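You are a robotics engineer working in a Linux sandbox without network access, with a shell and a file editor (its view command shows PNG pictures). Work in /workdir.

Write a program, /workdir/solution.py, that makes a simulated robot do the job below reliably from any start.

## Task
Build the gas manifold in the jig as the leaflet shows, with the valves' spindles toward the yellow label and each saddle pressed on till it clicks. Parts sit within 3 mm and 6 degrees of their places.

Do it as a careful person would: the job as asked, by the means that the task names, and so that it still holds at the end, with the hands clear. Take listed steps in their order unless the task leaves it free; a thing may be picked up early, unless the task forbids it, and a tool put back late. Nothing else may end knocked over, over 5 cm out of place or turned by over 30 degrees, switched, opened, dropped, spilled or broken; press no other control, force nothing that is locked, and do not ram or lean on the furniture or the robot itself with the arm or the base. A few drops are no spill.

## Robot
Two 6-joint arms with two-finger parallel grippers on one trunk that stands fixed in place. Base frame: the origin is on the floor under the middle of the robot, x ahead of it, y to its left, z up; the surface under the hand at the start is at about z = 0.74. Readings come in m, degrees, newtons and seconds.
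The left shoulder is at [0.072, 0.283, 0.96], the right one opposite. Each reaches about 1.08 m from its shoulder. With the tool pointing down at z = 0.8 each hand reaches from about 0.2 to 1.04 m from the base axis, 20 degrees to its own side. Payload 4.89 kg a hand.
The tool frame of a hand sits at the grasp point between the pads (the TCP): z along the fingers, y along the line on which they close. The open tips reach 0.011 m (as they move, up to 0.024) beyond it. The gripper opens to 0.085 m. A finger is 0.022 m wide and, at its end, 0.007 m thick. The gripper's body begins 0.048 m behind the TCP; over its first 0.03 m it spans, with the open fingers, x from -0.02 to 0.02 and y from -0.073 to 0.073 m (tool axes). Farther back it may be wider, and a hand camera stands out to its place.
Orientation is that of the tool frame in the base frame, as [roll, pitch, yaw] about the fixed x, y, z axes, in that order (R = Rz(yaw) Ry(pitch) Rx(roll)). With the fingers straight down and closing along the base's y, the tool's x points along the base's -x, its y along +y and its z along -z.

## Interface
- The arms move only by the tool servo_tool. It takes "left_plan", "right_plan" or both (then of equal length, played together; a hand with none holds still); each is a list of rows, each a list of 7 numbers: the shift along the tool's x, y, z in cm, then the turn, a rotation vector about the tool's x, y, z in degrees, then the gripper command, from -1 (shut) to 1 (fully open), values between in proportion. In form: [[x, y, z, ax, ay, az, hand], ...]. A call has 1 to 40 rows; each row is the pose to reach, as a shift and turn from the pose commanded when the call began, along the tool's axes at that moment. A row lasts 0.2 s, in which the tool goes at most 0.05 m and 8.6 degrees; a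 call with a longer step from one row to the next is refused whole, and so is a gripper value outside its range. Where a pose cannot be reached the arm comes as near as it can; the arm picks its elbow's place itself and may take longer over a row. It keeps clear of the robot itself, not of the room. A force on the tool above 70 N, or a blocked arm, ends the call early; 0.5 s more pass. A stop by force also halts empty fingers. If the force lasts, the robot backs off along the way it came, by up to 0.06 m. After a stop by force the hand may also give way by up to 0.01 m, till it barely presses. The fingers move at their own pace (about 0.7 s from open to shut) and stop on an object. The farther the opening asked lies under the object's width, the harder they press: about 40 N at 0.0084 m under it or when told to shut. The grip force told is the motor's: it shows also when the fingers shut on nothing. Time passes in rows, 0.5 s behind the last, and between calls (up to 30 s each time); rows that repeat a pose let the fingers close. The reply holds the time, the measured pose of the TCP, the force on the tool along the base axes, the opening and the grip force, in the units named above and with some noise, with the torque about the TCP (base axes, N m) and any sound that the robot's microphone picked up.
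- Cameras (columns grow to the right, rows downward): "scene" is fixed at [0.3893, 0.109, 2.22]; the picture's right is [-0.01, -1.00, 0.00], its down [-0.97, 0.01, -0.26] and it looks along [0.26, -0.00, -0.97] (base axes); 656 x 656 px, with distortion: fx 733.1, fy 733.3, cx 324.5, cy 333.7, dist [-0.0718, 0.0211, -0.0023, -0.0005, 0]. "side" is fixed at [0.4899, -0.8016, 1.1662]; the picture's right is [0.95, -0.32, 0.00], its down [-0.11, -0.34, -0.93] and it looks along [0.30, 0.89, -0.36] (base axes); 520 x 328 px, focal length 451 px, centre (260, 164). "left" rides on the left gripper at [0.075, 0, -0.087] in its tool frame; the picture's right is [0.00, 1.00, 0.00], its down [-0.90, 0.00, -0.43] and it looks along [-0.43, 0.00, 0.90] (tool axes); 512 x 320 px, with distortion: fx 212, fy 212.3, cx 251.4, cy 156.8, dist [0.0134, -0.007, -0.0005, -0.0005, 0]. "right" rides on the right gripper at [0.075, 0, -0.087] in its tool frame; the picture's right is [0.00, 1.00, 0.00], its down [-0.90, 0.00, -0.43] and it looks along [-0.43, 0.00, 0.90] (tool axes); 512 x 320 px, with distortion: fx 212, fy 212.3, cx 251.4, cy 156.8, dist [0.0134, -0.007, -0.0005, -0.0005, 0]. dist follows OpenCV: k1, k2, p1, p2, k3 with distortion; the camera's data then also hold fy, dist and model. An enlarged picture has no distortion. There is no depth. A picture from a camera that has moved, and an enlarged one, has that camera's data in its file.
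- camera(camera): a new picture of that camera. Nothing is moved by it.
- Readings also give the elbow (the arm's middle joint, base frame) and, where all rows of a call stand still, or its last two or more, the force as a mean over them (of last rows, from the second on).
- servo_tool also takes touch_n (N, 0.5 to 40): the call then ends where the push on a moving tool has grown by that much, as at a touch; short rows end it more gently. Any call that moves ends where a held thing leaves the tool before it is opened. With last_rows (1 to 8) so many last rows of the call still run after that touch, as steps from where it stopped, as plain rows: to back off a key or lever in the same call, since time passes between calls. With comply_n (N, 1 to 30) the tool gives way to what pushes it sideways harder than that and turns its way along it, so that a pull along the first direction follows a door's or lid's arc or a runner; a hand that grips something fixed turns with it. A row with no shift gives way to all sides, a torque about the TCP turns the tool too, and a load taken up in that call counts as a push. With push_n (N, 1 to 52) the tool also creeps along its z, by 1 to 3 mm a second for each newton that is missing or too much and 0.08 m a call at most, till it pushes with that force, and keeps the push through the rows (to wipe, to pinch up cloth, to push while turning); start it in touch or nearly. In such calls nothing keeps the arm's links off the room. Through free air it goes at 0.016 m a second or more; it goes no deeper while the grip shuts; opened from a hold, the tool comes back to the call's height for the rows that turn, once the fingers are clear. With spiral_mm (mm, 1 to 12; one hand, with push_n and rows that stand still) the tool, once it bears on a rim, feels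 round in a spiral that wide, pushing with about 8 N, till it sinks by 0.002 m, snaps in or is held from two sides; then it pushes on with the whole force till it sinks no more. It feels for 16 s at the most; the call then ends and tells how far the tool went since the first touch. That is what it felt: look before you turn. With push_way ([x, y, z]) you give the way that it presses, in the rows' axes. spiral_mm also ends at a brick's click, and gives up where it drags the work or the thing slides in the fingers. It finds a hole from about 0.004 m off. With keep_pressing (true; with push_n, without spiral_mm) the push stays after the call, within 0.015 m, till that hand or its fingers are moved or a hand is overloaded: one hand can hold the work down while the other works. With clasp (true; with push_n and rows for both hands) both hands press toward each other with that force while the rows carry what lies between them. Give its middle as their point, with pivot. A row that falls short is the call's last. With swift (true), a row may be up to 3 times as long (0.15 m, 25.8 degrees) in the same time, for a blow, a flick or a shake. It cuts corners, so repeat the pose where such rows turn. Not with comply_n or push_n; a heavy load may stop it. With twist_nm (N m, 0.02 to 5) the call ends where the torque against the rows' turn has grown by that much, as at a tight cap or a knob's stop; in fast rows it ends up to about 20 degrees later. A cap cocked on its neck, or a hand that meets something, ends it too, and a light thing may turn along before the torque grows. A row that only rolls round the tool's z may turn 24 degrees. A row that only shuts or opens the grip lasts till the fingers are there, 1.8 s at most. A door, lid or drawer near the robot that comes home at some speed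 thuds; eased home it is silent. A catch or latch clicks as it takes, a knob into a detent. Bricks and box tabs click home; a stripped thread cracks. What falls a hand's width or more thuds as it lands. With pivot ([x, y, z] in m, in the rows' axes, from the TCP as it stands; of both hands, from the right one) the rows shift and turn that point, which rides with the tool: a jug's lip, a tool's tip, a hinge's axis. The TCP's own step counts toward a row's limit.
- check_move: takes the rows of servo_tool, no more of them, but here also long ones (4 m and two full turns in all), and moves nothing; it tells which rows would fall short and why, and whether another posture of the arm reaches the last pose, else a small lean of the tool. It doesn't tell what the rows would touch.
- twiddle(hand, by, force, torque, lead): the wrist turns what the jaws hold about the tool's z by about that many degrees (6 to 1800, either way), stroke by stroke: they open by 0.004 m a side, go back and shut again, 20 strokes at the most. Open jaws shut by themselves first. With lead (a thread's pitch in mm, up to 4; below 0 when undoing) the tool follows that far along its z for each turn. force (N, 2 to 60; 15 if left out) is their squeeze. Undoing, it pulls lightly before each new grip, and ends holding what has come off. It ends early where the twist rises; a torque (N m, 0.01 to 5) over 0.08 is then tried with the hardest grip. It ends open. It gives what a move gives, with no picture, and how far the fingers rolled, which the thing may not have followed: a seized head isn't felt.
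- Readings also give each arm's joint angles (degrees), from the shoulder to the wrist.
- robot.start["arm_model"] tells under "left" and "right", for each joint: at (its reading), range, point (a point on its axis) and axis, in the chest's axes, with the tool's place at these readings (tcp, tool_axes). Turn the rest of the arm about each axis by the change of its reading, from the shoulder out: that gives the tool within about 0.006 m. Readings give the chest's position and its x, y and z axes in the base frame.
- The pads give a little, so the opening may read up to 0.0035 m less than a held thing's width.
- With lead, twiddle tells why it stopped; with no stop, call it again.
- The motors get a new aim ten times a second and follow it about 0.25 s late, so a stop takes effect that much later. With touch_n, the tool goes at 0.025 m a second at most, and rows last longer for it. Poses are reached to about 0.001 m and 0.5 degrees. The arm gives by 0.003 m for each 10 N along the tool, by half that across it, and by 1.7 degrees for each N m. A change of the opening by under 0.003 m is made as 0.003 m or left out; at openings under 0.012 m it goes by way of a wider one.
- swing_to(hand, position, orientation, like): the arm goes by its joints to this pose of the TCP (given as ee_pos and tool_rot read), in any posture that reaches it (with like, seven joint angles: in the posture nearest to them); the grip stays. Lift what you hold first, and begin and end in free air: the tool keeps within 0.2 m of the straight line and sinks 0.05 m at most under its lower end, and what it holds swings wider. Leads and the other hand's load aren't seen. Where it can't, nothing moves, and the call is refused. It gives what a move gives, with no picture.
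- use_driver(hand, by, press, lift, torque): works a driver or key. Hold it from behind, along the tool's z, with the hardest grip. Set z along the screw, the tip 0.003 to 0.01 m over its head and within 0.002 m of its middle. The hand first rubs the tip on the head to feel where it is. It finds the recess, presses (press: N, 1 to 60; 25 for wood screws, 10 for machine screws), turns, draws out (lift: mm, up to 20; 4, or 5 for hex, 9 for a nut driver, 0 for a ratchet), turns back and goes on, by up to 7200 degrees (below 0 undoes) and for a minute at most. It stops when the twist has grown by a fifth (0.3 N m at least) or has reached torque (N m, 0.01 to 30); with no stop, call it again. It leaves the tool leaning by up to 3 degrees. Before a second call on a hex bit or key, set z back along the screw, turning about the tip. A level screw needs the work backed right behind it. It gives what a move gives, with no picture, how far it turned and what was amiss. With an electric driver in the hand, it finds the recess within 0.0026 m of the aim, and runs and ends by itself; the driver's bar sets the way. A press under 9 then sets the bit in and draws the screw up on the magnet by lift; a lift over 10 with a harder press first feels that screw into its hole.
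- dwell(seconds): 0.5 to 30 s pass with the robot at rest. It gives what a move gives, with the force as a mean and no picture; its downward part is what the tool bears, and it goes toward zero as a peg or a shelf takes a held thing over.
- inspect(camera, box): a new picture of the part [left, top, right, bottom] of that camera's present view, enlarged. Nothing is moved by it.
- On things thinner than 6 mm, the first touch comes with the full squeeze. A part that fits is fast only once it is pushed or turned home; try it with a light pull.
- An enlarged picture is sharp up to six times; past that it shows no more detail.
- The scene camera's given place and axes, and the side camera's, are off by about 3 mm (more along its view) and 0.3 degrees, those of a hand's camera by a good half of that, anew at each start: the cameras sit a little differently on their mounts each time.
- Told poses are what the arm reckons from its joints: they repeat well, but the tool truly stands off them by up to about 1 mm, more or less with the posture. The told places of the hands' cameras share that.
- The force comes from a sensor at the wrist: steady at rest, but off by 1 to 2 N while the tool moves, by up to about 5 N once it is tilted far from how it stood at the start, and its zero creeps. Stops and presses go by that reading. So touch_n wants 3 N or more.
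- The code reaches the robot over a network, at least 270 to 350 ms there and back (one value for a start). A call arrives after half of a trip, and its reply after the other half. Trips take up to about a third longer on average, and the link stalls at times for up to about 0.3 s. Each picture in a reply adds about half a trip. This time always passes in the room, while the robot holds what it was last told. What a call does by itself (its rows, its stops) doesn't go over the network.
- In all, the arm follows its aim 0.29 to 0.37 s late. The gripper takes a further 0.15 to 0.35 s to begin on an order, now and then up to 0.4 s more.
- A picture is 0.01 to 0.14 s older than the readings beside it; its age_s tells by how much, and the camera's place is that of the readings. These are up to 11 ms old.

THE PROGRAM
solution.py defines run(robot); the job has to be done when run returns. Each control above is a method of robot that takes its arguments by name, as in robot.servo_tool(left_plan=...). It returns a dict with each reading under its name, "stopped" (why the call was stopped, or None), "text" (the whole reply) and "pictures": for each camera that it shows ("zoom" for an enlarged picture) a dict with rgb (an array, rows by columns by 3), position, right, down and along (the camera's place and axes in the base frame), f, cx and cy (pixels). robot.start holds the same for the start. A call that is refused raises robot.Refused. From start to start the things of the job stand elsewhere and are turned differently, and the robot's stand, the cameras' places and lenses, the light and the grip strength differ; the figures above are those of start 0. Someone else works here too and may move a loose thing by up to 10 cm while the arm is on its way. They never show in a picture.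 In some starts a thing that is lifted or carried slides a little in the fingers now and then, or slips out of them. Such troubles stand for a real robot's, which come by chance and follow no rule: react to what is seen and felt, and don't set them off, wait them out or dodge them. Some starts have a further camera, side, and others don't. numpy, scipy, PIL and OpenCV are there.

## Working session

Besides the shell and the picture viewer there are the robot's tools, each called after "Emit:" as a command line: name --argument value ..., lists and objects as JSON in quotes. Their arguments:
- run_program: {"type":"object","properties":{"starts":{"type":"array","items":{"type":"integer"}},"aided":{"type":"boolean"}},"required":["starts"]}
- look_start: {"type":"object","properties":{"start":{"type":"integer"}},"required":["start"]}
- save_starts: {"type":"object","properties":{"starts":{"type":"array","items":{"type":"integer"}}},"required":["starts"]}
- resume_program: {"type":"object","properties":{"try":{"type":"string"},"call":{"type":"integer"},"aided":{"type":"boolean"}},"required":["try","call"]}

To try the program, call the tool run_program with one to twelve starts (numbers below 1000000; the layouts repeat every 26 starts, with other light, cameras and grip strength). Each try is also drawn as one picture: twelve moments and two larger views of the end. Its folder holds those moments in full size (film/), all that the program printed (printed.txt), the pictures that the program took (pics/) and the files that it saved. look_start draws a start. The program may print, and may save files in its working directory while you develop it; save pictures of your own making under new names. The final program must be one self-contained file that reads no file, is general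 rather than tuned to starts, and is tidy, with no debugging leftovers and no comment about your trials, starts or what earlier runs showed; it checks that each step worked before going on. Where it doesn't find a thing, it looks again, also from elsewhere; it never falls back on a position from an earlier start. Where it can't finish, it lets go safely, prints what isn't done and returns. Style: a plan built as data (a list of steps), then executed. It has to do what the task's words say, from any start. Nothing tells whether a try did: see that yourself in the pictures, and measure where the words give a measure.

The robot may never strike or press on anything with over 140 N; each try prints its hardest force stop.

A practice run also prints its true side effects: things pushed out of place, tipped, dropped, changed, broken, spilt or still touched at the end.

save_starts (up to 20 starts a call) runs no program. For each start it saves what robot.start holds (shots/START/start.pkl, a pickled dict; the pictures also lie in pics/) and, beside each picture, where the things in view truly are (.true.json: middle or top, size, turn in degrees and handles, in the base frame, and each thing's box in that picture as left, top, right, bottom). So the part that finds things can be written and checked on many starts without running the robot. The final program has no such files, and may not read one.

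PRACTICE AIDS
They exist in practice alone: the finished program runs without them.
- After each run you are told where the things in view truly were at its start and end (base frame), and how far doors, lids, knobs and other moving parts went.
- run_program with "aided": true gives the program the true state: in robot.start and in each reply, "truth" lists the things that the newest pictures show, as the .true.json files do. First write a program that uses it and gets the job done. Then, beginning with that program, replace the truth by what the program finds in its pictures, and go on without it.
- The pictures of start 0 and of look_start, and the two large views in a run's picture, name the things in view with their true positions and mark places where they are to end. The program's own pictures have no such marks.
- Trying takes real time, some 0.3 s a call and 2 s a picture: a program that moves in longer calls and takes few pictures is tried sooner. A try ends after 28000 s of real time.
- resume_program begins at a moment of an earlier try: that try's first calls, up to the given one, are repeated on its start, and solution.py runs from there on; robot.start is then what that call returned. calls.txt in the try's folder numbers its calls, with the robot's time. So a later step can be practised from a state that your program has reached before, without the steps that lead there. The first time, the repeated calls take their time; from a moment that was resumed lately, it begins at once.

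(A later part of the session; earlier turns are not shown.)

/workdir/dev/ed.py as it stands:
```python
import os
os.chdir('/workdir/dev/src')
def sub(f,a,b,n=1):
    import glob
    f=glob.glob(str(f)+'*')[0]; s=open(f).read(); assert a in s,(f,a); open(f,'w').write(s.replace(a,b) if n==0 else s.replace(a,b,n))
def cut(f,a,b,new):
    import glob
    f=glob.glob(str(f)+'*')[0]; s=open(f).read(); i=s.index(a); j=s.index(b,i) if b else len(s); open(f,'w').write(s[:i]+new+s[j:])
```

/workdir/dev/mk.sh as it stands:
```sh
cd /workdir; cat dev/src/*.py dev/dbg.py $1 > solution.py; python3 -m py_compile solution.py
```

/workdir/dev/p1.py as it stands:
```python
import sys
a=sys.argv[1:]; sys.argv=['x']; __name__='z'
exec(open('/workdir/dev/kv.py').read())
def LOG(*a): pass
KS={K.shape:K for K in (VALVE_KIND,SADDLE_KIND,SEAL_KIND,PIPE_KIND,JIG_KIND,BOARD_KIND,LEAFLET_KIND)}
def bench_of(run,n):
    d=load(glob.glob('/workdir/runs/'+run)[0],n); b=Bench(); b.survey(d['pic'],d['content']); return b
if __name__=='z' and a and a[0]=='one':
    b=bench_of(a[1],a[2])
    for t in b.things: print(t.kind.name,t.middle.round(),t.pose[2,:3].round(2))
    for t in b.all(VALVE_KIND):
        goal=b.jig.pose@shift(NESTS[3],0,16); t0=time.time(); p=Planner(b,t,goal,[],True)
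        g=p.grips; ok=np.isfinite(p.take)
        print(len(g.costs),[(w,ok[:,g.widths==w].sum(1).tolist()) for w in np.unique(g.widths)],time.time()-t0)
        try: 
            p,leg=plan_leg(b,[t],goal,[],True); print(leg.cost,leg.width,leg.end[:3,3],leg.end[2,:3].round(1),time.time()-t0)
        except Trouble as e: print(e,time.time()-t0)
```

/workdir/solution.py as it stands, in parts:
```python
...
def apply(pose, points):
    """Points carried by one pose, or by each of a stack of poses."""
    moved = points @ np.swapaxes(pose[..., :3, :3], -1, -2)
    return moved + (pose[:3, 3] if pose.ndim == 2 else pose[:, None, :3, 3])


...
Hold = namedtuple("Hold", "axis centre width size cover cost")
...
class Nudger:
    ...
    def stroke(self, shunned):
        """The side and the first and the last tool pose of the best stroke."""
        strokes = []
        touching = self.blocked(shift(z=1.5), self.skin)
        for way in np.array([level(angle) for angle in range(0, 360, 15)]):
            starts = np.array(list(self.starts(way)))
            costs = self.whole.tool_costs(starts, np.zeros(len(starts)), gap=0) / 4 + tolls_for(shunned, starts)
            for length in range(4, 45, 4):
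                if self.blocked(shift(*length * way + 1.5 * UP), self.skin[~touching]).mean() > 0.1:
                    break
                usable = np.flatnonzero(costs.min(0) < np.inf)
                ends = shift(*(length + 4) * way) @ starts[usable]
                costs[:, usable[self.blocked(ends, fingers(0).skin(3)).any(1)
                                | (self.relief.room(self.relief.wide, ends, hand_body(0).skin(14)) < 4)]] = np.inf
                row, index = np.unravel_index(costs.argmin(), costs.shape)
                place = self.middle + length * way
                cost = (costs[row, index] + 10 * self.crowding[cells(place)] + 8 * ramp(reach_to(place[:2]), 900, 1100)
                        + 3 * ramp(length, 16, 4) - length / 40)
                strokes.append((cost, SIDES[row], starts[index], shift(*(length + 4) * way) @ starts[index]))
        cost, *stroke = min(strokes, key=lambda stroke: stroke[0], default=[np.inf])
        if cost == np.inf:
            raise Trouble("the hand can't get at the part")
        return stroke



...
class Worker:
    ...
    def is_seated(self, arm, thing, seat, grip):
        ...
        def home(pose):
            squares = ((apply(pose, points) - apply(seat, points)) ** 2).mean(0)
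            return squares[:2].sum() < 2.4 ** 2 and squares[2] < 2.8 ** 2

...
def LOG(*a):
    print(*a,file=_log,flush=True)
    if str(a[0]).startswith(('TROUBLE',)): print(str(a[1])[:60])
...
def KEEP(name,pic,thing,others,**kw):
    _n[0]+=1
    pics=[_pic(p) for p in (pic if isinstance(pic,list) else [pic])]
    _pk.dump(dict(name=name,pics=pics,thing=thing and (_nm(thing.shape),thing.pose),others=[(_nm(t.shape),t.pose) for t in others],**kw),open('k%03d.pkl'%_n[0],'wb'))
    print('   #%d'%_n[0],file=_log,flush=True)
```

```bash
cd /workdir && cat dev/src/40_kinds.py dev/src/50_bench.py
```

```text
# ---------------------------------------------------------------- kinds of things

Hold = namedtuple("Hold", "axis centre width size cover cost")
Grips = namedtuple("Grips", "poses widths costs families")


def rest_poses(shape, balance, twins):
    """The ways a shape can lie on the bench, steadiest first, each with the angle at which it tips."""
    rests = []
    for plane in np.unique(ConvexHull(shape.corners).equations.round(4), axis=0):
        lying = frame(Rotation.align_vectors([UP], [-plane[:3]])[0].as_matrix())
        lying = shift(*-apply(lying, shape.middle)[:2], -plane[3]) @ lying
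        corners, centre = apply(lying, shape.corners), apply(lying, balance)
        foot = cv2.convexHull(corners[corners[:, 2] < 0.5, :2].astype(np.float32))
        margin = cv2.pointPolygonTest(foot, centre[:2].tolist(), True)
        rests.append((np.degrees(np.arctan2(margin, centre[2])), lying))
    kept = []
    for tipping, lying in sorted(rests, key=lambda rest: -rest[0]):
        if tipping > 10 and all((lying @ twin)[2, :3] @ other[2, :3] < 0.985 for twin in twins for _, other in kept):
            kept.append((tipping, lying))
    return kept


def grip_families(shape, hold):
    """For each way from which the hand can come to a hold: the tool poses, in the part's frame,
    whose pads meet its two faces and nothing else, and their costs."""
    skin = shape.skin(0.8) - hold.centre
    axis = unit(hold.axis)
    across = skin @ axis
    flat = skin - np.outer(across, axis)
    distance = np.linalg.norm(flat, axis=1)
    faces = [flat[(distance < hold.size) & (abs(across * side - hold.width / 2) < 0.35)] for side in BOTH]
    jutting = flat[(abs(across) > hold.width / 2 + 0.8) & (distance < 70)][::2]
    first = unit(np.cross(axis, UP if abs(axis[2]) < 0.9 else [1, 0, 0]))
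    for angle in np.radians(np.arange(0, 360, 15)):
        z = np.cos(angle) * first + np.sin(angle) * np.cross(axis, first)
        x = np.cross(axis, z)
        deepest = min(14, 78 + (flat @ z)[abs(flat @ x) < 95].min())
        family = []
        for aside in (-10, -8, -4, 0, 4, 8, 10):
            full = 0
            for depth in np.arange(-4.5, deepest):
                if ((abs(jutting @ x - aside) < 12) & (jutting @ z < depth + 1)).any() or full > 3:
                    break
                cover = min(((abs(face @ x - aside) < 10) & (face @ z < depth - 1)).mean() for face in faces)
                full += cover > 0.99
                if cover >= hold.cover:
                    family.append((hold.centre + aside * x + (depth - tip_depth(hold.width)) * z,
                                   hold.cost + 2 * (1 - cover) + abs(aside) / 16 - 0.08 * full))
        for side in BOTH if family else ():
            yield [(frame(np.stack([side * x, side * axis, z], 1), origin), cost) for origin, cost in family]


class Kind:
    """What is known of one kind of thing.

    colours: its telltale ones. grain: the size of detail by which it is recognised.
    plain: how well it matches in plain view.
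    yaw_step: how finely its turn is searched. usual: how it lies at the start.
    twins: turns that leave it the same. holds: pairs of faces to grip it by.
    squeeze: how far under its width the fingers are sent. lean: the best angle between its
    axis and the fingers, if there is one. wobble: how far it is expected to turn between them.
    slides: shifts along its x after which it may look much the same. soft: whether a grip squashes it.
    """

    def __init__(self, name, shape, colours, grain, plain, yaw_step, usual=np.eye(4), twins=(np.eye(4),),
                 balance=None, holds=(), squeeze=10, lean=None, wobble=5, slides=(0,), soft=False):
        self.name, self.shape, self.colours = name, shape, colours
        self.grain, self.plain, self.yaw_step, self.slides, self.soft = grain, plain, yaw_step, slides, soft
        self.twins, self.holds, self.squeeze, self.lean, self.wobble = twins, holds, squeeze, lean, wobble
        corners = apply(usual, shape.corners)
        self.usual = shift(*-apply(usual, shape.middle)[:2], -corners[:, 2].min()) @ usual
        self.rests = rest_poses(shape, np.array(balance, float), twins) if holds else []
        self.steady = [(tipping, rest) for tipping, rest in self.rests if tipping > 20]

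    def tumbles(self):
        """Its resting poses and poses with every other side up, all about its middle."""
        heights = np.linspace(-0.99, 0.99, 100)
        ups = [np.sqrt(1 - z * z) * np.array(level(137.5 * n)) + z * UP for n, z in enumerate(heights)]
        kept = []
        for up in [rest[2, :3] for _, rest in self.rests] + ups:
            if all((np.array(self.twins)[:, :3, :3] @ up @ other).max() < 0.98 for other in kept) or self.yaw_step == 360:
                kept.append(up)
        return [frame(Rotation.align_vectors([UP], [up])[0].as_matrix()) @ shift(*-self.shape.middle) for up in kept]

    @lru_cache(None)
    def grips(self):
        found, known = [], np.zeros((0, 3, 3))
        for hold in self.holds:
            for family in grip_families(self.shape, hold):
                axes = family[0][0][:3, :3]
                if len(self.twins) == 1 or not (abs(known - axes).max((1, 2)) < 0.01).any():
                    known = np.concatenate([known, np.array(self.twins)[:, :3, :3] @ axes])
                    toll = 0 if self.lean is None else abs(np.degrees(np.arccos(abs(axes[2, 2]))) - self.lean) / 12
                    found += [(pose, hold.width, cost + toll, len(known)) for pose, cost in family]
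        return Grips(*(np.array(field) for field in zip(*found)))


def level(angle):
    return np.cos(np.radians(angle)), np.sin(np.radians(angle)), 0


JIG_KIND = Kind("jig", JIG, [BLUE], 2.0, 0.72, 3)
BOARD_KIND = Kind("seal board", BOARD, [PALE], 2.0, 0.85, 5)
LEAFLET_KIND = Kind("leaflet", LEAFLET, [PALE], 6.0, 0.8, 4)
VALVE_KIND = Kind(
    "valve", VALVE, [GOLD, PALE], 1.0, 0.5, 7.5, balance=(0, -1.5, 12),
    holds=[Hold((1, 0, 0), (0, 0, 13), 26, 14, 0.25, 0),
           Hold((0, 1, 0), (0, -11.05, 14), 69.3, 6, 0.7, 4),
           Hold((0, 1, 0), (0, 0, 10), 29.4, 17, 0.1, 4),
           Hold((0, 0, 1), (0, 0, 18), 36, 4, 0.9, 4),
           *(Hold(level(angle), (0, 0, 30), 8.06, 3.6, 0.55, 6) for angle in range(0, 180, 18))])
SEAL_KIND = Kind(
    "seal", SEAL, [RED], 0.7, 0.8, 360, balance=(0, 0, 2.5),
    twins=[side @ turn(z=angle) for side in (np.eye(4), shift(z=5) @ turn(x=180)) for angle in range(0, 360, 15)],
    holds=[Hold((0, 1, 0), (0, 0, 2.5), 15.6, 4, 0.15, 0), Hold((0, 0, 1), (0, 0, 2.5), 5, 8, 0.4, 2)],
    squeeze=3.3, lean=30, wobble=1, soft=True)
PIPE_KIND = Kind(
    "pipe", PIPE, [DARK], 2.0, 0.7, 2, balance=(55, 0, 14), slides=range(-30, 31, 6),
    holds=[Hold((0, np.cos(roll), np.sin(roll)), (x, 0, 11.1), 16.24, 10, 0.6, abs(x - 60) / 15 + 4 * abs(roll))
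           for x in (0, 60, 75) for roll in np.radians([0, -36, 36, -54, 54])])
SADDLE_KIND = Kind(
    "saddle", SADDLE, [GOLD], 0.9, 0.7, 10, usual=turn(y=90), twins=[np.eye(4), turn(z=180)], balance=(0, 0, 17.5),
    holds=[Hold((0, 1, 0), (0, 0, 16), 25.6, 14, 0.13, 0),
           Hold((1, 0, 0), (0, 0, 19), 16, 14, 0.4, 4),
           Hold((0, 0.615, 0.789), (0, -2, 14.17), 35.9, 10, 0.3, 5)])


class Thing:
    def __init__(self, kind, pose):
        self.kind, self.shape, self.pose = kind, kind.shape, pose
        self.built = False
        self.seen_close = False

    @property
    def middle(self):
        return apply(self.pose, self.shape.middle)


# ---------------------------------------------------------------- the bench

TOP_GRAIN = 0.8
BEYOND_REACH = 80
FOUND, SURE = 0.45, 0.62
LYING = (10, 10, 0.02, 0.02, 0.02, 10)
GRID = (BENCH_AREA[1] - BENCH_AREA[0]).astype(int)


def patches(rows, columns):
    """The corners of overlapping patches that cover the bench."""
    size = (BENCH_AREA[1] - BENCH_AREA[0]) / (rows, columns)
    return [section(2, BENCH_Z + 10, rect(*size / 2 + 15, BENCH_AREA[0] + size * np.add(index, 0.5)))
            for index in np.ndindex(rows, columns)]


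def top_view(tiles, masks=None):
    """Pictures from one place, joined into one that looks straight down; and where it has content."""
    eye = tiles[0].eye
    size = (GRID[::-1] / TOP_GRAIN).astype(int)
    view = Picture(np.zeros((*size[::-1], 3)), frame([[0, -1, 0], [-1, 0, 0], [0, 0, -1]], eye),
                   (eye[2] - BENCH_Z) / TOP_GRAIN, (BENCH_AREA[1] - eye[:2])[::-1] / TOP_GRAIN)
    weights = np.zeros(size[::-1], np.float32)
    for tile, mask in zip(tiles, masks or [False] * len(tiles)):
        quad = np.float32([(0.4, 0.4), (0.6, 0.4), (0.6, 0.6), (0.4, 0.6)] * tile.size)
        warp = cv2.getPerspectiveTransform(quad, np.float32(view.project(eye + tile.rays(quad) * 500)))
        content = np.pad(np.ones(tile.size[::-1], np.uint8) & ~np.asarray(mask), 1)
        weight = cv2.warpPerspective(cv2.distanceTransform(content, cv2.DIST_L2, 3)[1:-1, 1:-1] ** 2, warp, size)
        view.rgb += weight[..., None] * cv2.warpPerspective(tile.rgb, warp, size, borderMode=cv2.BORDER_REPLICATE)
        weights += weight
    view.rgb /= np.maximum(weights, 1e-3)[..., None]
    return view, weights > 9


def peaks_of(mask, scale, least):
    """The pixels where a mask is densest, densest first, no two within about twice the scale."""
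    shrink = max(1, int(scale / TOP_GRAIN / 4))
    small = cv2.resize(np.float32(mask), None, fx=1 / shrink, fy=1 / shrink, interpolation=cv2.INTER_AREA)
    sigma = scale / TOP_GRAIN / shrink
    density = cv2.GaussianBlur(small, (0, 0), sigma)
    while density.max() * 2 * np.pi * scale ** 2 > least:
        peak = cv2.minMaxLoc(density)[3]
        yield (np.array(peak) + 0.5) * shrink - 0.5
        cv2.circle(density, peak, int(2.5 * sigma), 0, -1)


def to_grid(mask):
    """A top view's mask as a map over the bench, indexed by x and y in mm."""
    return cv2.resize(np.uint8(mask[::-1, ::-1]), tuple(GRID[::-1]), interpolation=cv2.INTER_NEAREST) > 0


def cells(points):
    index = np.clip((points[..., :2] - BENCH_AREA[0] + 0.5).astype(np.int32), 0, GRID - 1)
    return index[..., 0], index[..., 1]


Spot = namedtuple("Spot", "score point kinds")


class Bench:
    """What lies on the bench, as far as it has been seen. Spots are patches that couldn't be
    told from afar; doubts are places where what seemed to lie there did not."""

    def __init__(self):
        self.things, self.spots, self.doubts = [], [], []
        self.top = np.zeros(GRID, bool)
        self.bare = np.zeros(GRID, bool)
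        self.clutter = np.zeros(GRID, bool)

    def all(self, *kinds):
        return [thing for thing in self.things if thing.kind in kinds]

    def loose(self, kind):
        return [thing for thing in self.all(kind) if not thing.built]

    @property
    def jig(self):
        return next(iter(self.all(JIG_KIND)), None)

    def near(self, point, distance, but=None):
        return [thing for thing in self.things if thing is not but
                and np.linalg.norm(thing.middle - point) < distance + thing.shape.radius]

    def on_jig(self, point):
        return self.jig and (abs(apply(inv(self.jig.pose), point)[:2]) < JIG.corners.max(0)[:2] + 8).all()

    def pipe_shadow(self, margin=0):
        """Points on the bench under the place where the pipe goes, and a margin round them."""
        line = np.linspace(PIPE.corners.min(0), PIPE.corners.max(0), 90) * [1, 0, 0]
        return apply(self.jig.pose, (line[:, None] + section(2, 0, circle(margin))).reshape(-1, 3))

    def at_seat(self, step, thing):
        """Whether a thing lies on or close by the step's seat."""
        return np.linalg.norm(thing.middle - apply(self.jig.pose @ step.seat, thing.shape.middle)) < 10

    def add_examined(self, thing):
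        """Adds a thing that was taken for clutter from afar."""
        thing.seen_close = True
        self.things.append(thing)
        _, labels, stats, centres = cv2.connectedComponentsWithStats(np.uint8(self.clutter))
        distances = np.linalg.norm(centres[:, ::-1] + BENCH_AREA[0] - thing.middle[:2], axis=1)
        self.clutter &= ~((stats[:, cv2.CC_STAT_AREA] < 4000) & (distances < 70))[labels]

    def correct(self, thing, pose, about):
        """Notes a pose seen from close by. What is built follows the jig, and what was only
        surveyed shares the survey's error."""
        offset = apply(pose, about) - apply(thing.pose, about)
        for other in self.things:
            if thing.kind is JIG_KIND and other.built:
                other.pose = pose @ inv(thing.pose) @ other.pose
            elif not (thing.seen_close or other.seen_close or other is thing) and np.linalg.norm(offset) < 12:
                other.pose = shift(*offset[:2]) @ other.pose
        thing.pose, thing.seen_close = pose, True

    def forget_loose(self):
        self.things = [thing for thing in self.things if thing.built or thing.kind in (JIG_KIND, LEAFLET_KIND)]
        self.spots = []
        self.bare[:] = self.clutter[:] = False

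    def survey(self, view, content):
        """Adds the things that a top view shows, and notes where the bench is bare or cluttered."""
        if self.jig:
            fit = locate(view, JIG_KIND, [self.jig.pose], 20, LYING, self.near(self.jig.middle, 0, self.jig))
            if fit.share > 0.7 and fit.evidence > 200:
                aligned = shift(*(self.jig.pose - fit.pose)[:2, 3]) @ view.pose
                view = Picture(view.rgb, aligned, view.focal, view.centre)
                self.check_built(view, content)
        colours = colour_maps(cv2.GaussianBlur(view.rgb, (0, 0), 0.7)) > 0.5
        green = cv2.morphologyEx(np.uint8(colours[GREEN] & content), cv2.MORPH_OPEN, disc(2))
        top = self.bench_top(green) & content
        odd = top & ~colours[GREEN]
        self.find_large(view, LEAFLET_KIND, odd & colours[PALE], 90, 10000, 50, range(-122, -57, 4))
        sought = odd & ~view.silhouette(self.all(LEAFLET_KIND), 7)
        bulky = cv2.morphologyEx(np.uint8(sought), cv2.MORPH_OPEN, disc(28 / TOP_GRAIN))
        sought[:int(BEYOND_REACH / TOP_GRAIN)] = False
        for kind, *sizes in ((JIG_KIND, 100, 1500, 45), (BOARD_KIND, 40, 2500, 25), (PIPE_KIND, 120, 1500, 110)):
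            mask = sought & colours[kind.colours].any(0) & ~view.silhouette(self.things, 4)
            self.find_large(view, kind, mask, *sizes)
        if self.jig and not self.all(PIPE_KIND):
            self.find_pipe_on_jig(view)
        bulky &= ~view.silhouette(self.things, 20)
        self.find_small(view, sought & (colours[RED] | (cv2.dilate(bulky, disc(10)) == 0)), colours)
        unknown = np.uint8(odd & ~view.silhouette(self.things, 6))
        self.top |= to_grid(top)
        self.bare |= to_grid(green > 0)
        self.clutter |= to_grid(cv2.morphologyEx(unknown, cv2.MORPH_OPEN, disc(2)) > 0)
        self.clutter &= ~self.bare

    def check_built(self, view, content):
        """Forgets built parts that no longer show on their seats, as long as nothing covers or holds them."""
        built = [thing for thing in self.things if thing.built]
        for thing in [thing for thing in built if thing.kind is PIPE_KIND] or built:
            place = view.project(apply(thing.pose, thing.shape.corners))
            if (view.holds(place).all() and content[tuple(place.astype(int).T[::-1])].all()
                    and all(other.kind is not SADDLE_KIND for other in built)):
                near = self.near(thing.middle, 20, thing)
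                pose = locate(view, thing.kind, [thing.pose], 2, (1, 1, 0.1, 0.1, 0.1, 0.5), near, tries=1).pose
                score = search(view, thing.shape, [pose], 0, thing.kind.grain, near)[0].score / thing.kind.plain
                LOG(' check', thing.kind.name, round(score, 2)) if score < 0.7 else 0
                if score < FOUND:
                    self.things.remove(thing)

    @staticmethod
    def bench_top(green):
        """The convex region round the large green patches."""
        _, labels, stats, _ = cv2.connectedComponentsWithStats(green)
        large = np.flatnonzero(stats[1:, cv2.CC_STAT_AREA] > 0.05 * green.sum()) + 1
        top = np.zeros_like(green)
        if len(large):
            cv2.fillConvexPoly(top, cv2.convexHull(cv2.findNonZero(np.uint8(np.isin(labels, large)))), 1)
        return cv2.erode(top, disc(4)) > 0

    def floor_at(self, view, pixel, things):
        """The height of what a pixel shows: of one of the things, or else of the bench."""
        ray = view.rays(pixel[None])
        reach = view.cast(things, ray)[0][0]
        return BENCH_Z if np.isinf(reach) else view.eye[2] + reach * ray[0, 2]

    def match_at(self, view, kind, pixel, radius, rests, yaws=None, floor=BENCH_Z):
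        """The best match of a kind that lies in one of these ways near a pixel."""
        poses = []
        for rest in rests:
            place = view.on_plane(pixel, (floor + apply(rest, kind.shape.middle)[2]) * UP)
            poses += [shift(*place[:2], floor) @ turn(z=yaw) @ rest for yaw in yaws or np.arange(0, 360, kind.yaw_step)]
        _, share, pose = locate(view, kind, poses, radius, LYING, tries=3)
        return Match(share * search(view, kind.shape, [pose], 0, kind.grain)[0].score / kind.plain, pose)

    def find_large(self, view, kind, mask, scale, least, radius, yaws=None):
        if self.all(kind):
            return
        found = Match(FOUND, None)
        for rests in filter(None, ([kind.usual], [rest for _, rest in kind.rests])):
            for pixel, _ in zip(peaks_of(mask, scale, least), range(4)):
                if found.score < SURE:
                    found = max(found, self.match_at(view, kind, pixel, radius, rests, yaws), key=score_of)
        LOG(' big', kind.name, round(found.score, 2), found.pose is not None and found.pose[:2, 3].round())
        if found.pose is not None:
            self.things.append(Thing(kind, found.pose))

    def find_pipe_on_jig(self, view):
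        seated = self.jig.pose @ PIPE_SEAT
        poses = [seated @ turn(z=yaw) @ shift(z=11) @ turn(x=roll) @ shift(z=-11)
                 for yaw in range(-20, 21, 2) for roll in range(0, 360, 45)]
        fit = locate(view, PIPE_KIND, poses, 60, (10, 10, 2, 20, 2, 5), axes=seated[:3, :3], tries=5)
        LOG(' pipe on jig', round(fit.share, 2), round(fit.evidence), (inv(seated) @ fit.pose)[:3, 3].round(), rotation_of(inv(seated) @ fit.pose).round())
        if fit.share > 0.8 and fit.evidence > 400:
            self.things.append(Thing(PIPE_KIND, fit.pose))

    def find_small(self, view, odd, colours):
        """Explains what is left, patch by patch, as seals, valves or saddles, or notes it as a spot."""
        left = ~view.silhouette(self.things, 4)
        for colour in (GOLD, RED):
            left |= colours[colour] & ~view.silhouette(self.things, 4, colour)
        left &= odd
        for kinds, mask, radius in (([SEAL_KIND], colours[RED], 8), ([VALVE_KIND, SADDLE_KIND], ~colours[RED], 18)):
            for pixel in peaks_of(left & mask, 9, 25):
                u, v = np.round(pixel).astype(int)
                if (left & mask)[max(v - 16, 0):v + 17, max(u - 16, 0):u + 17].sum() * TOP_GRAIN ** 2 < 25:
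                    continue
                floor = self.floor_at(view, pixel, self.things)
                point = view.on_plane(pixel, (floor + 8) * UP)
                (score, pose), kind = self.best_small(view, kinds, pixel, radius, floor)
                LOG(' small', kind.name, round(score, 2), pose[:3, 3].round())
                found = Thing(kind, pose)
                if score < FOUND or self.on_jig(point) or any(np.linalg.norm(point - at) < 40 for at in self.doubts):
                    self.spots.append(Spot(score, point, kinds))
                elif all(np.linalg.norm(found.middle - old.middle) > 14 for old in self.all(kind)):
                    self.things.append(found)
                    left &= ~view.silhouette([found], 4)

    def best_small(self, view, kinds, pixel, radius, floor):
        matches = [(self.match_at(view, kind, pixel, radius, [kind.usual], floor=floor), kind) for kind in kinds]
        if max(match.score for match, _ in matches) < SURE:
            matches += [(self.match_at(view, kind, pixel, radius, [rest for _, rest in kind.rests], floor=floor), kind)
                        for kind in kinds]
        return max(matches, key=lambda pair: pair[0].score)
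```

```bash
cd /workdir && cat dev/p8.py; echo ------; cat dev/p2.py; echo -----; cat dev/inject.py
```

```text
import sys
B=sys.argv[1:]; sys.argv=['x','none']
exec(open('/workdir/dev/p2.py').read())
K=dict(v=VALVE_KIND,r=SEAL_KIND,s=SADDLE_KIND)[B[0]]; rng=np.random.default_rng(int(B[1]))
Bs=[bench_of(r,1) for r in ('018_start11','018_start9','018_start12')]; want=list(map(int,B[2:]))
for i in range(max(want)+1):
    b,t,goal=scenario(Bs[i%3],K,rng)
    if i not in want: continue
    print(i,t.middle.round(),reach_to(t.middle[:2]).round(),[(o.kind.name,(o.middle-t.middle).round()[:2].tolist()) for o in b.near(t.middle,40,t) if o.shape.radius<100])
    g=K.grips(); R=Relief(b,t)
    tools=((t.pose@np.array(K.twins))[:,None]@g.poses).reshape(-1,4,4); W=np.tile(g.widths,len(K.twins)); ok=tools[:,2,2]<-0.48; tools,W=tools[ok],W[ok]
    hc=np.full(len(tools),np.inf)
    for w in np.unique(W): hc[W==w]=R.hand_costs(tools[W==w],w,GAP)
    f=np.isfinite(hc); print(' hand ok leans',Counter(np.degrees(np.arccos(-tools[f,2,2])).round().astype(int).tolist()))
    for side in SIDES:
        j,l=posture(side,tools); r=np.minimum(joint_room(j),joint_room(posture(side,shift(z=HOVER)@tools)[0])); c=R.arm_room(l)
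        print(' ',side,(r>0).sum(),((r>0)&(c>0)).sum(),((r>0)&f).sum(),((r>0)&f&(c>0)).sum())
------
import sys
A=sys.argv[1:]; sys.argv=['x']
exec(open('/workdir/dev/p1.py').read())
from scipy.spatial import cKDTree
import copy
def scenario(b0,K,rng):
    b=copy.copy(b0); b.things=[copy.copy(t) for t in b0.things]; J=b.jig.pose
    def build(kind,seats):
        for t,s in zip(b.loose(kind),seats): t.pose=J@s; t.built=True
    n=rng.integers(4); stage=[VALVE_KIND,SEAL_KIND,SADDLE_KIND].index(K)
    build(VALVE_KIND,[shift(x,0,16) for x in NESTS][:n if stage==0 else 4])
    if stage>=1: build(SEAL_KIND,[shift(x,0,42) for x in NESTS][:n if stage==1 else 4])
    if stage>=2: build(PIPE_KIND,[PIPE_SEAT]); build(SADDLE_KIND,[shift(x,0,35.8) for x in NESTS][:n])
    t=b.loose(K)[0]; seat=shift(NESTS[n],0,(16,46,37.5)[stage]); src=t.middle; dst=(J@seat)[:3,3]
    tree=cKDTree(np.concatenate([apply(o.pose,o.shape.skin(2)) for o in b.things if o is not t]))
    while True:
        s=np.clip(rng.uniform(-0.3,1.5),0,1); p=src+(dst-src)*s+rng.normal(0,40,3)
        w=np.array([r[0] for r in K.rests])**2; rest=K.rests[rng.choice(len(w),p=w/w.sum())][1]
        z=BENCH_Z+(8.2 if (abs(apply(inv(J),p)[:2])<(204,40)).all() else 0)
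        for o in b.all(BOARD_KIND):
            if (abs(apply(inv(o.pose),p)[:2])<(84,28)).all(): z=BENCH_Z+8
        if (abs(apply(inv(J),p)[0]-np.array([*NESTS,-165,-175,160]))<20).any() and abs(apply(inv(J),p)[1])<22: continue
        pose=shift(p[0],p[1],z)@turn(z=rng.uniform(0,360))@rest; sk=apply(pose,K.shape.skin(2))
        if tree.query(sk[sk[:,2]>z+2])[0].min()>1.5 and b.top[cells(sk)].all(): break
    b.bare=b.bare|(b.top&~b.clutter); t.pose=pose
    return b,t,J@seat
if A[0]=='mc':
    K=dict(v=VALVE_KIND,r=SEAL_KIND,s=SADDLE_KIND)[A[1]]; rng=np.random.default_rng(int(A[3]))
    B=[bench_of(r,1) for r in ('018_start11','018_start9','018_start12')]; bad=0; T=0; legs=[]
    for i in range(int(A[2])):
        b,t,goal=scenario(B[i%3],K,rng); t0=time.time()
        out=''; sh=[]
        for k in range(4):
            plan=plan_leg(b,[t],goal,[],True)
            if plan: legs.append(round(plan[1].cost)); out+=' ok'*(k>0)+(' %d open %s %s w%.1f'%(i,apply(inv(b.jig.pose),t.middle).round(),t.pose[2,:3].round(1),plan[1].width))*(plan[1].rough); break
            if k==0: out='%d %s %s'%(i,apply(inv(b.jig.pose),t.middle).round(),t.pose[2,:3].round(1))
            try: side,st,en=Nudger(b,t).stroke(sh); sh.append((side,st))
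            except Trouble: out+=' STUCK'; bad+=1; break
            d=(en-st)[:3,3]; d-=4*unit(d); t.pose=shift(*d)@t.pose; out+=' %s'%(d@b.jig.pose[:3,:3])[:2].round()
        else: bad+=1
        if out: print(out,'%.0fs'%(time.time()-t0),flush=True)
        T=max(T,time.time()-t0)
    print('bad',bad,'of',A[2],'tmax %.0f'%T,'costs',np.percentile(legs,[25,50,75,95]))
-----
# dev only: drops parts over the jig on purpose
_DROP=dict(valve=0.25,seal=0.3,pipe=0.0,saddle=0.3)
_fit=Worker.fit; _rng=[None]; _dropped=set()
def _fit2(self,arm,thing,leg,step):
    if _rng[0] is None: _rng[0]=np.random.default_rng(int(self.link.robot.start['pictures']['scene']['rgb'].sum()))
    r=_rng[0]
    if step.name not in _dropped and r.random()<_DROP[thing.kind.name]:
        _dropped.add(step.name)
        k=0.5 if thing.kind is PIPE_KIND else 1
        off=self.bench.jig.pose[:3,:3]@np.array([r.uniform(-40,40),r.uniform(-25,25),r.uniform(5,25)])
        arm.go(straight(arm.pose,shift(*off)@turned_about(arm.pose,arm.pose[:3,3],r.uniform(-25,25)*k*k*UP)))
        w=arm.opening; arm.grip(arm.width+8); arm.grip(w)
        raise Trouble('INJECTED drop')
    return _fit(self,arm,thing,leg,step)
Worker.fit=_fit2
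_ex=Worker.examine
def _ex2(self,kind,point):
    _ex(self,kind,point)
    T=self.link.call('camera',camera=self.busy.name).get('truth') or []
    for t in T:
        c=np.array(t.get('centre',[0,0,0]))*1000
        if kind.name==t['name'].split()[-1] and np.linalg.norm(c-point)<55: LOG('   truth',c,t.get('yaw'),t.get('tilt'))
Worker.examine=_ex2
_DROP.update(pipe=0.5)
_plan_leg=plan_leg; _roughed=set()
def plan_leg(bench,things,goal,shunned,direct):
    if _rng[0] is not None and things[0].kind is not PIPE_KIND and _rng[0].random()<0.15:
        p=Planner(bench,things[0],goal,shunned,direct); p.add_stops(4); p.take[:]=np.inf
        leg=p.into_the_open()
        if leg: return p,leg
    return _plan_leg(bench,things,goal,shunned,direct)
```

```bash
cd /workdir && cat dev/src/10_geometry.py; sed -n 1,209p dev/src/20_shapes.py
```

```text
"""Builds the gas manifold: four valves, four seals, the pipe and four saddles.

Things are found by matching their shapes to pictures, moved by legs that a small
planner picks (with a stop on the bench where one grip won't do), and looked at again
before they count as done. Lengths are in mm and angles in degrees; a pose is a 4 x 4
matrix in the base frame.
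"""
import itertools
from collections import Counter, namedtuple
from contextlib import suppress
from functools import lru_cache

import cv2
import numpy as np
from scipy.ndimage import gaussian_filter1d, map_coordinates
from scipy.spatial import ConvexHull
from scipy.spatial.transform import Rotation

BENCH_Z = 740.0
BENCH_AREA = np.array([[540.0, -640.0], [1260.0, 760.0]])
UP = np.array([0.0, 0.0, 1.0])


class Trouble(Exception):
    """A step didn't go as planned; the bench has to be looked at again."""


# ---------------------------------------------------------------- geometry

inv = np.linalg.inv


def unit(v):
    v = np.asarray(v, float)
    return v / (np.linalg.norm(v, axis=-1, keepdims=True) + 1e-12)


def frame(axes=np.eye(3), origin=(0, 0, 0)):
    pose = np.eye(4)
    pose[:3, :3], pose[:3, 3] = axes, origin
    return pose


def shift(x=0.0, y=0.0, z=0.0):
    return frame(origin=(x, y, z))


def turn(x=0.0, y=0.0, z=0.0):
    return frame(Rotation.from_rotvec([x, y, z], degrees=True).as_matrix())


def turned_about(pose, point, rotation):
    """The pose, turned by a rotation vector about a point in the base frame."""
    return shift(*point) @ turn(*rotation) @ shift(*-point) @ pose


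def rotation_of(pose):
    return Rotation.from_matrix(pose[:3, :3]).as_rotvec(degrees=True)


def apply(pose, points):
    """Points carried by one pose, or by each of a stack of poses."""
    moved = points @ np.swapaxes(pose[..., :3, :3], -1, -2)
    return moved + (pose[:3, 3] if pose.ndim == 2 else pose[:, None, :3, 3])


def apart(a, b, point=np.zeros(3)):
    """Distance (at a point that both carry) and angle between two poses."""
    return (np.linalg.norm(apply(a, point) - apply(b, point)),
            np.linalg.norm(rotation_of(inv(a) @ b)))


def ramp(value, zero, one):
    return np.clip((value - zero) / (one - zero), 0, 1)


def disc(radius):
    return cv2.getStructuringElement(cv2.MORPH_ELLIPSE, (2 * int(radius) + 1,) * 2)


# ---------------------------------------------------------------- shapes

GREEN, GOLD, RED, BLUE, DARK, PALE = range(6)
NO_COLOUR = -1
Solid = namedtuple("Solid", "quads normals edges edge_normals colours")


def loft(colour, loops, ring=False):
    """A solid whose skin runs through loops of points; a ring joins its last to its first."""
    loops = np.asarray(loops, float)
    if ring:
        loops = np.concatenate([loops, loops[:1]])
    else:
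        caps = loops[[0, -1]].mean(1, keepdims=True).repeat(loops.shape[1], 1)
        loops = np.concatenate([caps[:1], loops, caps[1:]])
    for loops in (loops, loops[:, ::-1]):
        beside = np.roll(loops, -1, 1)
        quads = np.stack([loops[:-1], beside[:-1], beside[1:], loops[1:]], 2)
        normals = np.cross(quads[:, :, 2] - quads[:, :, 0], quads[:, :, 3] - quads[:, :, 1])
        if (normals * quads[:, :, 0]).sum() > 0:
            break
    normals = unit(normals)
    edges = np.concatenate([quads[:, :, [0, 1]], quads[:, :, [0, 3]]])
    pairs = np.concatenate([np.stack([normals, np.roll(normals, 1, k)], 2) for k in (0, 1)])
    return Solid(quads.reshape(-1, 4, 3), normals.reshape(-1, 3), edges.reshape(-1, 2, 3),
                 pairs.reshape(-1, 2, 3), np.full(normals.size // 3, colour))


def section(axis, at, outline):
    """A flat outline, set across an axis (0, 1 or 2) at a place along it."""
    return np.insert(np.asarray(outline, float), axis, at, axis=1)


def rect(a, b, centre=(0, 0)):
    return np.array([(-a, -b), (a, -b), (a, b), (-a, b)]) + centre


def circle(radius, centre=(0, 0), sides=20):
    angles = np.arange(sides) * 2 * np.pi / sides
    return radius * np.stack([np.cos(angles), np.sin(angles)], 1) + centre


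def prism(colour, axis, span, outline):
    return loft(colour, [section(axis, at, outline) for at in span])


def lathe(colour, axis, profile, centre=(0, 0), sides=20, ring=False):
    return loft(colour, [section(axis, at, circle(r, centre, sides)) for at, r in profile], ring)


def channel(colour, x, half_width, walls):
    """A U along x. Each wall is an (outer, inner) pair of (y, z) points, from a tip inward."""
    half = np.array(walls, float)
    return loft(colour, [[(x - half_width, *outer), (x + half_width, *outer),
                          (x + half_width, *inner), (x - half_width, *inner)]
                         for outer, inner in np.concatenate([half, half[::-1] * [-1, 1]])])


class Shape:
    """A rigid thing made of coloured solids."""

    def __init__(self, *solids):
        self.quads, self.normals, self.edges, self.edge_normals, self.colours = (
            np.concatenate(field) for field in zip(*solids))
        self.creased = (self.edge_normals[:, 0] * self.edge_normals[:, 1]).sum(1) < 0.85
        self.lengths = np.linalg.norm(self.edges[:, 1] - self.edges[:, 0], axis=1)
        self.corners = np.unique(self.quads.reshape(-1, 3), axis=0)
        self.middle = (self.corners.min(0) + self.corners.max(0)) / 2
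        self.radius = np.linalg.norm(self.corners - self.middle, axis=1).max()

    @lru_cache(None)
    def skin(self, step):
        """Points all over the surface, about a step apart."""
        points = []
        for a, b, c, d in self.quads:
            sides = np.linalg.norm([[b - a, c - d], [d - a, c - b]], axis=2).max(1)
            u, v = (np.linspace(0, 1, int(side / step) + 2)[:, None] for side in sides)
            near, far = a + u * (b - a), d + u * (c - d)
            points.append((near + v[:, None] * (far - near)).reshape(-1, 3))
        points = np.concatenate(points)
        points = points[np.argsort(-np.linalg.norm(points - self.middle, axis=1))]
        return points[np.unique(np.round(points / step * 1.2), axis=0, return_index=True)[1]]

    def cast(self, eye, rays):
        """For rays from the eye: the multiple of each that hits the shape, and the colour hit."""
        depth = ((self.quads[:, 0] - eye) * self.normals).sum(1)
        front = depth < 0
        quads = self.quads[front] - eye
        inside = True
        for k in range(4):
            inside = inside & (rays @ np.cross(quads[:, k - 1], quads[:, k]).T <= 0)
        reach = np.where(inside, depth[front] / np.minimum(rays @ self.normals[front].T, -1e-9), np.inf)
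        nearest = reach.min(1)
        return nearest, np.where(nearest < np.inf, self.colours[front][reach.argmin(1)], NO_COLOUR)

    def outline(self, eye, step):
        """Points, a step apart, and directions on the edges that may show from the eye."""
        front = np.einsum("ekj,ej->ek", self.edge_normals, eye - self.edges[:, 0]) > 0
        shown = np.flatnonzero((front[:, 0] != front[:, 1]) | (front[:, 0] & self.creased))
        ends = np.cumsum(self.lengths[shown])
        marks = np.arange(step / 2, ends[-1], step)
        index = np.searchsorted(ends, marks)
        edges = self.edges[shown[index]]
        ways = unit(edges[:, 1] - edges[:, 0])
        return edges[:, 1] - ways * (ends[index] - marks)[:, None], ways


NESTS = (-112.5, -37.5, 37.5, 112.5)
POST_TOP = 44
PIPE_SEAT = shift(z=POST_TOP)
PEGS = (-63, -21, 21, 63)
BOTH = (-1, 1)


def bevelled(a, b, bevel):
    return [(-a, bevel - b), (bevel - a, -b), (a - bevel, -b), (a, bevel - b),
            (a, b - bevel), (a - bevel, b), (bevel - a, b), (-a, b - bevel)]


def bent_tube(colour, radius, line):
    """A tube along a line of (x, z) points."""
    line = np.array([(x, 0, z) for x, z in line], float)
    across = np.cross(unit(np.gradient(line, axis=0)), [0, 1, 0])
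    return loft(colour, [[point + a * side + [0, b, 0] for a, b in circle(radius)]
                         for point, side in zip(line, across)])


# The jig's x runs toward the pipe's inlet and its y away from the label. Each part is
# described as it sits in the jig, with z = 0 under it.
LABEL = prism(GOLD, 2, (8.2, 8.4), rect(55, 5, (0, -33)))
JIG = Shape(
    prism(DARK, 2, (0, 8.2), rect(204.6, 40.5)),
    LABEL,
    prism(PALE, 1, (-12, 12), [(-180.8, 8.2), (-190.9, 8.2), (-190.9, 67.8), (-184.8, 67.8), (-180.8, 62.8)]),
    *(channel(PALE, 160 * side, 9, [((28, 59.1), (24.6, 59.1)), ((28, 53.2), (20.65, 53.2)),
                                    ((28, 8.2), (20.65, POST_TOP))]) for side in BOTH),
    *(loft(BLUE, [section(2, z, rect(19.7 - inset, 21.65 - inset, (x, 0)))
                  for z, inset in ((8.2, 0), (24, 0), (24, 3.55), (19.85, 6.1), (16, 6.1))])
      for x in NESTS))
BOARD = Shape(
    loft(PALE, [section(2, z, rect(84 - inset, 28 - inset)) for z, inset in ((0, 0), (6, 0), (8, 2))]),
    *(lathe(PALE, 2, [(8, 6), (20, 6)], (x, 0)) for x in PEGS))
LEAFLET = Shape(prism(PALE, 0, (-211, 211), [(0, 0), (153, 266), (155, 265), (2, 0)]),
                prism(PALE, 2, (0, 2), rect(211, 95, (0, 97))))
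VALVE = Shape(
    loft(PALE, [section(2, z, bevelled(13 - inset, 14.7 - inset, 1.01 - inset))
                for z, inset in ((0, 1), (1, 0), (19, 0), (20, 1))]),
    prism(PALE, 0, (-11, 11), [(-10, 20), (10, 20), (10, 24.45), (8.3, 26), (-8.3, 26), (-10, 24.45)]),
    *(prism(PALE, 1, (9.5 * b, 13.5 * b), np.array([(8.6, 20), (12.5, 20), (12.5, 26), (10.95, 26), (8.6, 22.3)]) * [a, 1])
      for a in BOTH for b in BOTH),
    lathe(GOLD, 2, [(26, 4.03), (33.5, 4.03), (36, 2.9)]),
    lathe(DARK, 2, [(35.9, 2), (36.05, 2)]),
    lathe(PALE, 1, [(-14.7, 5.3), (-20.7, 5.3)], (0, 14)),
    lathe(GOLD, 1, [(-20.7, 3.2), (-45.7, 3.2)], (0, 14)),
    lathe(GOLD, 1, [(14.7, 4.83), (23.6, 4.83)], (0, 14), sides=6))
SEAL = Shape(lathe(RED, 2, [(0, 4.4), (0, 7.78), (5, 7.78), (5, 4.4)], sides=24, ring=True))
PIPE = Shape(
    lathe(DARK, 0, [(-179.7, 8.95), (-171, 8.95)], (0, 11.1)),
    bent_tube(DARK, 8.12, [(-171, 11.1), (160, 11.1), (168, 11.3), (176, 14), (187, 23), (199, 39), (210, 46),
                           (220, 46), (231, 42.5), (242, 37), (252, 35)]),
    lathe(PALE, 0, [(252, 10), (269.6, 10)], (0, 35)),
    *(lathe(PALE, 0, [(x + 10.3 * side, 8.2), (x + 11.6 * side, 8.2)], (0, 11.1)) for x in NESTS for side in BOTH),
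    *(prism(PALE, 2, (0, 2.2), rect(6.6, 19.55, (160 * side, 0))) for side in BOTH))
SADDLE = Shape(
    channel(GOLD, 0, 8, [((13.03, 0), (11.9, 0)), ((12.98, 2.5), (10.5, 2.5)), ((12.63, 21.9), (10.58, 21.9)),
                         ((12.03, 26), (9.3, 23.33)), ((6, 30.7), (4.65, 28.55))]),
    *(prism(DARK, 1, (12.7 * side, 13.05 * side), rect(4, 2.25, (0, 5.65))) for side in BOTH))


def tip_depth(opening):
    """How far the finger tips reach beyond the tool's origin."""
    return np.sqrt(57.5 ** 2 - (opening / 2 - 5.7) ** 2) - 33


def finger_solids(opening, sections):
    """Both fingers' share of (z, half width, inner y, outer y) sections, y counted from the pads."""
    return [loft(DARK, [section(2, z, rect(half, (outer - inner) / 2, (0, side * (opening + inner + outer) / 2)))
                        for z, half, inner, outer in sections]) for side in BOTH]


def pads(opening):
    """The rubber pads, and the strip of their backing that the hand's camera sees."""
    tip = tip_depth(opening)
    corner = circle(4, (7, tip - 4), 16)[:5]
    rubber = [(11, tip - 37.5), *corner, *corner[::-1] * [-1, 1], (-11, tip - 37.5)]
    backing = [*rubber[:5], (7.4, tip - 37.5)]
    return Shape(*(prism(DARK, 1, side * (opening / 2 + np.array(span)), outline)
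                   for side in BOTH for span, outline in (((0, 1.4), rubber), ((1.4, 6.7), backing))))


@lru_cache(None)
def fingers(opening):
    tip = tip_depth(opening)
    return Shape(*finger_solids(opening, [(tip, 11, 0, 7), (tip - 37.5, 11, 0, 7)]),
                 *finger_solids(opening, [(tip - 5, 8, 7, 12), (tip - 27, 8, 7, 14), (tip - 34, 15, 3, 18),
                                          (tip - 46, 19, 1, 28)]))


@lru_cache(None)
def hand_body(opening):
    half = opening / 2
    return Shape(
        *finger_solids(opening, [(tip_depth(opening) - 46, 20, 1, 28), (-52, 20, 3 - 0.6 * half, 46.5 - 0.37 * half)]),
        loft(DARK, [section(2, z, rect(20, y)) for z, y in ((-52, 46.5 + 0.63 * half), (-78, 61 + 0.28 * half))]),
        lathe(DARK, 2, [(-72, 30), (-90, 39), (-200, 42)], sides=12),
        prism(DARK, 2, (-115, -82), rect(28, 15, (67, 0))),
        prism(DARK, 2, (-115, -72), rect(13, 15, (-44, 0))))
```

```bash
cd /workdir && cat > dev/final.sh <<'E'
cd /workdir
python3 - <<'P'
import glob,re,ast
s=''.join(open(f).read() for f in sorted(glob.glob('dev/src/*.py')))
s='\n'.join(l for l in s.split('\n') if not re.match(r'\s*(LOG|KEEP)\(',l)).rstrip()+'\n'
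s=re.sub(r'\n{4,}','\n\n\n',s)
open('solution.py','w').write(s)
tree=ast.parse(s)
assert 'LOG' not in s and 'KEEP' not in s
for n,l in enumerate(s.split('\n'),1):
    if len(l)>120: print('long',n,len(l),l.strip()[:60])
names=[n.id for n in ast.walk(tree) if isinstance(n,ast.Name) and isinstance(n.ctx,ast.Load)]+[n.attr for n in ast.walk(tree) if isinstance(n,ast.Attribute) and isinstance(n.ctx,ast.Load)]
for f in ast.walk(tree):
    if isinstance(f,(ast.FunctionDef,ast.ClassDef)) and f.name not in names and f.name not in('run','__init__'): print('unused def',f.name)
    if isinstance(f,ast.FunctionDef):
        L={n.id for n in ast.walk(f) if isinstance(n,ast.Name) and isinstance(n.ctx,ast.Load)}
        for v in {n.id for n in ast.walk(f) if isinstance(n,ast.Name) and isinstance(n.ctx,ast.Store)}|{a.arg for a in f.args.args}:
            if v not in L and v not in('_','self'): print('unused var',f.name,v)
    if isinstance(f,ast.Attribute) and isinstance(f.ctx,ast.Store) and f.attr not in names: print('unused attr',f.attr)
for a in tree.body:
    if isinstance(a,ast.Assign):
        for n in ast.walk(a):
            if isinstance(n,ast.Name) and isinstance(n.ctx,ast.Store) and n.id not in names: print('unused const',n.id)
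print(len(s.split('\n')),'lines')
P
E
python3 - <<'P'
exec(open('/workdir/dev/ed.py').read())
sub(90,"""            squares = ((apply(pose, points) - apply(seat, points)) ** 2).mean(0)
            return squares[:2].sum() < 2.4 ** 2 and squares[2] < 2.8 ** 2""",
"""            offsets = apply(pose, points) - apply(seat, points)
            above = np.maximum(offsets[:, 2], -offsets[:, 2] / 2)
            return (offsets[:, :2] ** 2).sum(1).mean() < 2.4 ** 2 and (above ** 2).mean() < 2.8 ** 2""")
sub(70,"for length in range(4, 45, 4):","for length in range(8, 45, 4):")
sub(40,"Hold((0, 1, 0), (0, 0, 2.5), 15.6, 4, 0.15, 0)","Hold((0, 1, 0), (0, 0, 2.5), 15.6, 4, 0.05, 0)")
P
sh dev/final.sh; timeout 550 python3 dev/p8.py r 2 10 16 47
```

```text
long 229 123 *(prism(PALE, 1, (9.5 * b, 13.5 * b), np.array([(8.6, 20), (
long 648 122 if all((np.array(self.twins)[:, :3, :3] @ up @ other).max() 
long 1101 124 costs[index] = np.where(tight > 0.9, ramp(tight, 2.5, 0.9) +
long 1115 122 costs[row, index] = np.where((room > 0) & (clear > 0), style
long 1133 122 costs = np.where(room > 42, detour / 500 + 2 * ramp(room, 90
long 1139 128 yield places[best], costs[best], [pose for pose in poses if 
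long 1204 121 found.append((tool, width, 6 - 4 * len(caught) / len(points)
long 1457 125 stopped = self.link.call("servo_tool", **{self.name + "_plan
long 1487 121 data = self.link.enlarge(self.name, Picture(self.plain.rgb, 
long 1926 123 tools = np.concatenate([frame(self.bench.jig.pose[:3, :3], t
unused var lower touched
1988 lines
10 [ 896. -278.  742.] 848.0 [('seal board', [-45.0, -36.0]), ('saddle', [25.0, 32.0])]
 hand ok leans Counter({30: 2})
  1 2 0 0 0
  -1 13366 12137 0 0
16 [ 904. -220.  742.] 867.0 [('seal board', [-52.0, -94.0]), ('saddle', [10.0, 28.0]), ('saddle', [18.0, -26.0])]
 hand ok leans Counter()
  1 725 283 0 0
  -1 12142 10739 0 0
47 [881.  25. 742.] 911.0 [('saddle', [23.0, 35.0])]
 hand ok leans Counter({30: 4, 45: 4})
  1 9876 8567 0 0
  -1 7202 5938 0 0
```

```bash
cd /workdir && (timeout 570 python3 dev/p2.py mc r 80 2 > /tmp/mc_r2.txt 2>&1 &) ; timeout 570 python3 dev/p2.py mc r 80 5 > /tmp/mc_r5.txt 2>&1; sleep 5; cat /tmp/mc_r2.txt /tmp/mc_r5.txt
```

```text
10 [286.  64.   3.] [0. 0. 1.] [-15.   4.] [-8. -2.] STUCK 5s
16 [228.  72.   3.] [0. 0. 1.] [ 3. 12.] STUCK 4s
47 [77. 53.  3.] [0. 0. 1.] [-20.  -0.] [-8. -0.] STUCK 5s
49 [ 52. -35.  11.] [0. 0. 1.] [-11. -11.] ok 3s
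51 [44. 31. 11.] [0. 0. 1.] [-42.  11.] ok 2s
bad 3 of 80 tmax 5 costs [ 4.   4.   5.  14.2]
15 [114.  32.  11.] [0. 0. 1.] [ 8. -2.] STUCK 3s
43 [91. 38. 11.] [0. 0. 1.] [16. -0.] STUCK 4s
45 [181. -14.  11.] [0. 0. 1.] [ -0. -44.] ok 2s
61 [182.  24.  11.] [0. 0. 1.] [-11.  43.] ok 3s
78 [-44. -32.  11.] [0. 0. 1.] [ 8. -0.] ok 2s
79 [283.  68.   3.] [0. 0. 1.] [-15.  -4.] [-8.  2.] STUCK 5s
bad 3 of 80 tmax 5 costs [4. 4. 5. 6.]
```

```bash
cd /workdir && timeout 550 python3 dev/p8.py r 5 15 43 79
```

```text
15 [909. -58. 751.] 923.0 [('valve', [-43.0, 1.0])]
 hand ok leans Counter()
  1 4965 3650 0 0
  -1 7554 6651 0 0
43 [870. -83. 751.] 877.0 [('valve', [-49.0, -21.0]), ('saddle', [27.0, -18.0])]
 hand ok leans Counter()
  1 5952 4596 0 0
  -1 11583 10559 0 0
79 [ 900. -275.  742.] 852.0 [('seal board', [-48.0, -39.0]), ('saddle', [22.0, 29.0])]
 hand ok leans Counter()
  1 0 0 0 0
  -1 13020 11924 0 0
```

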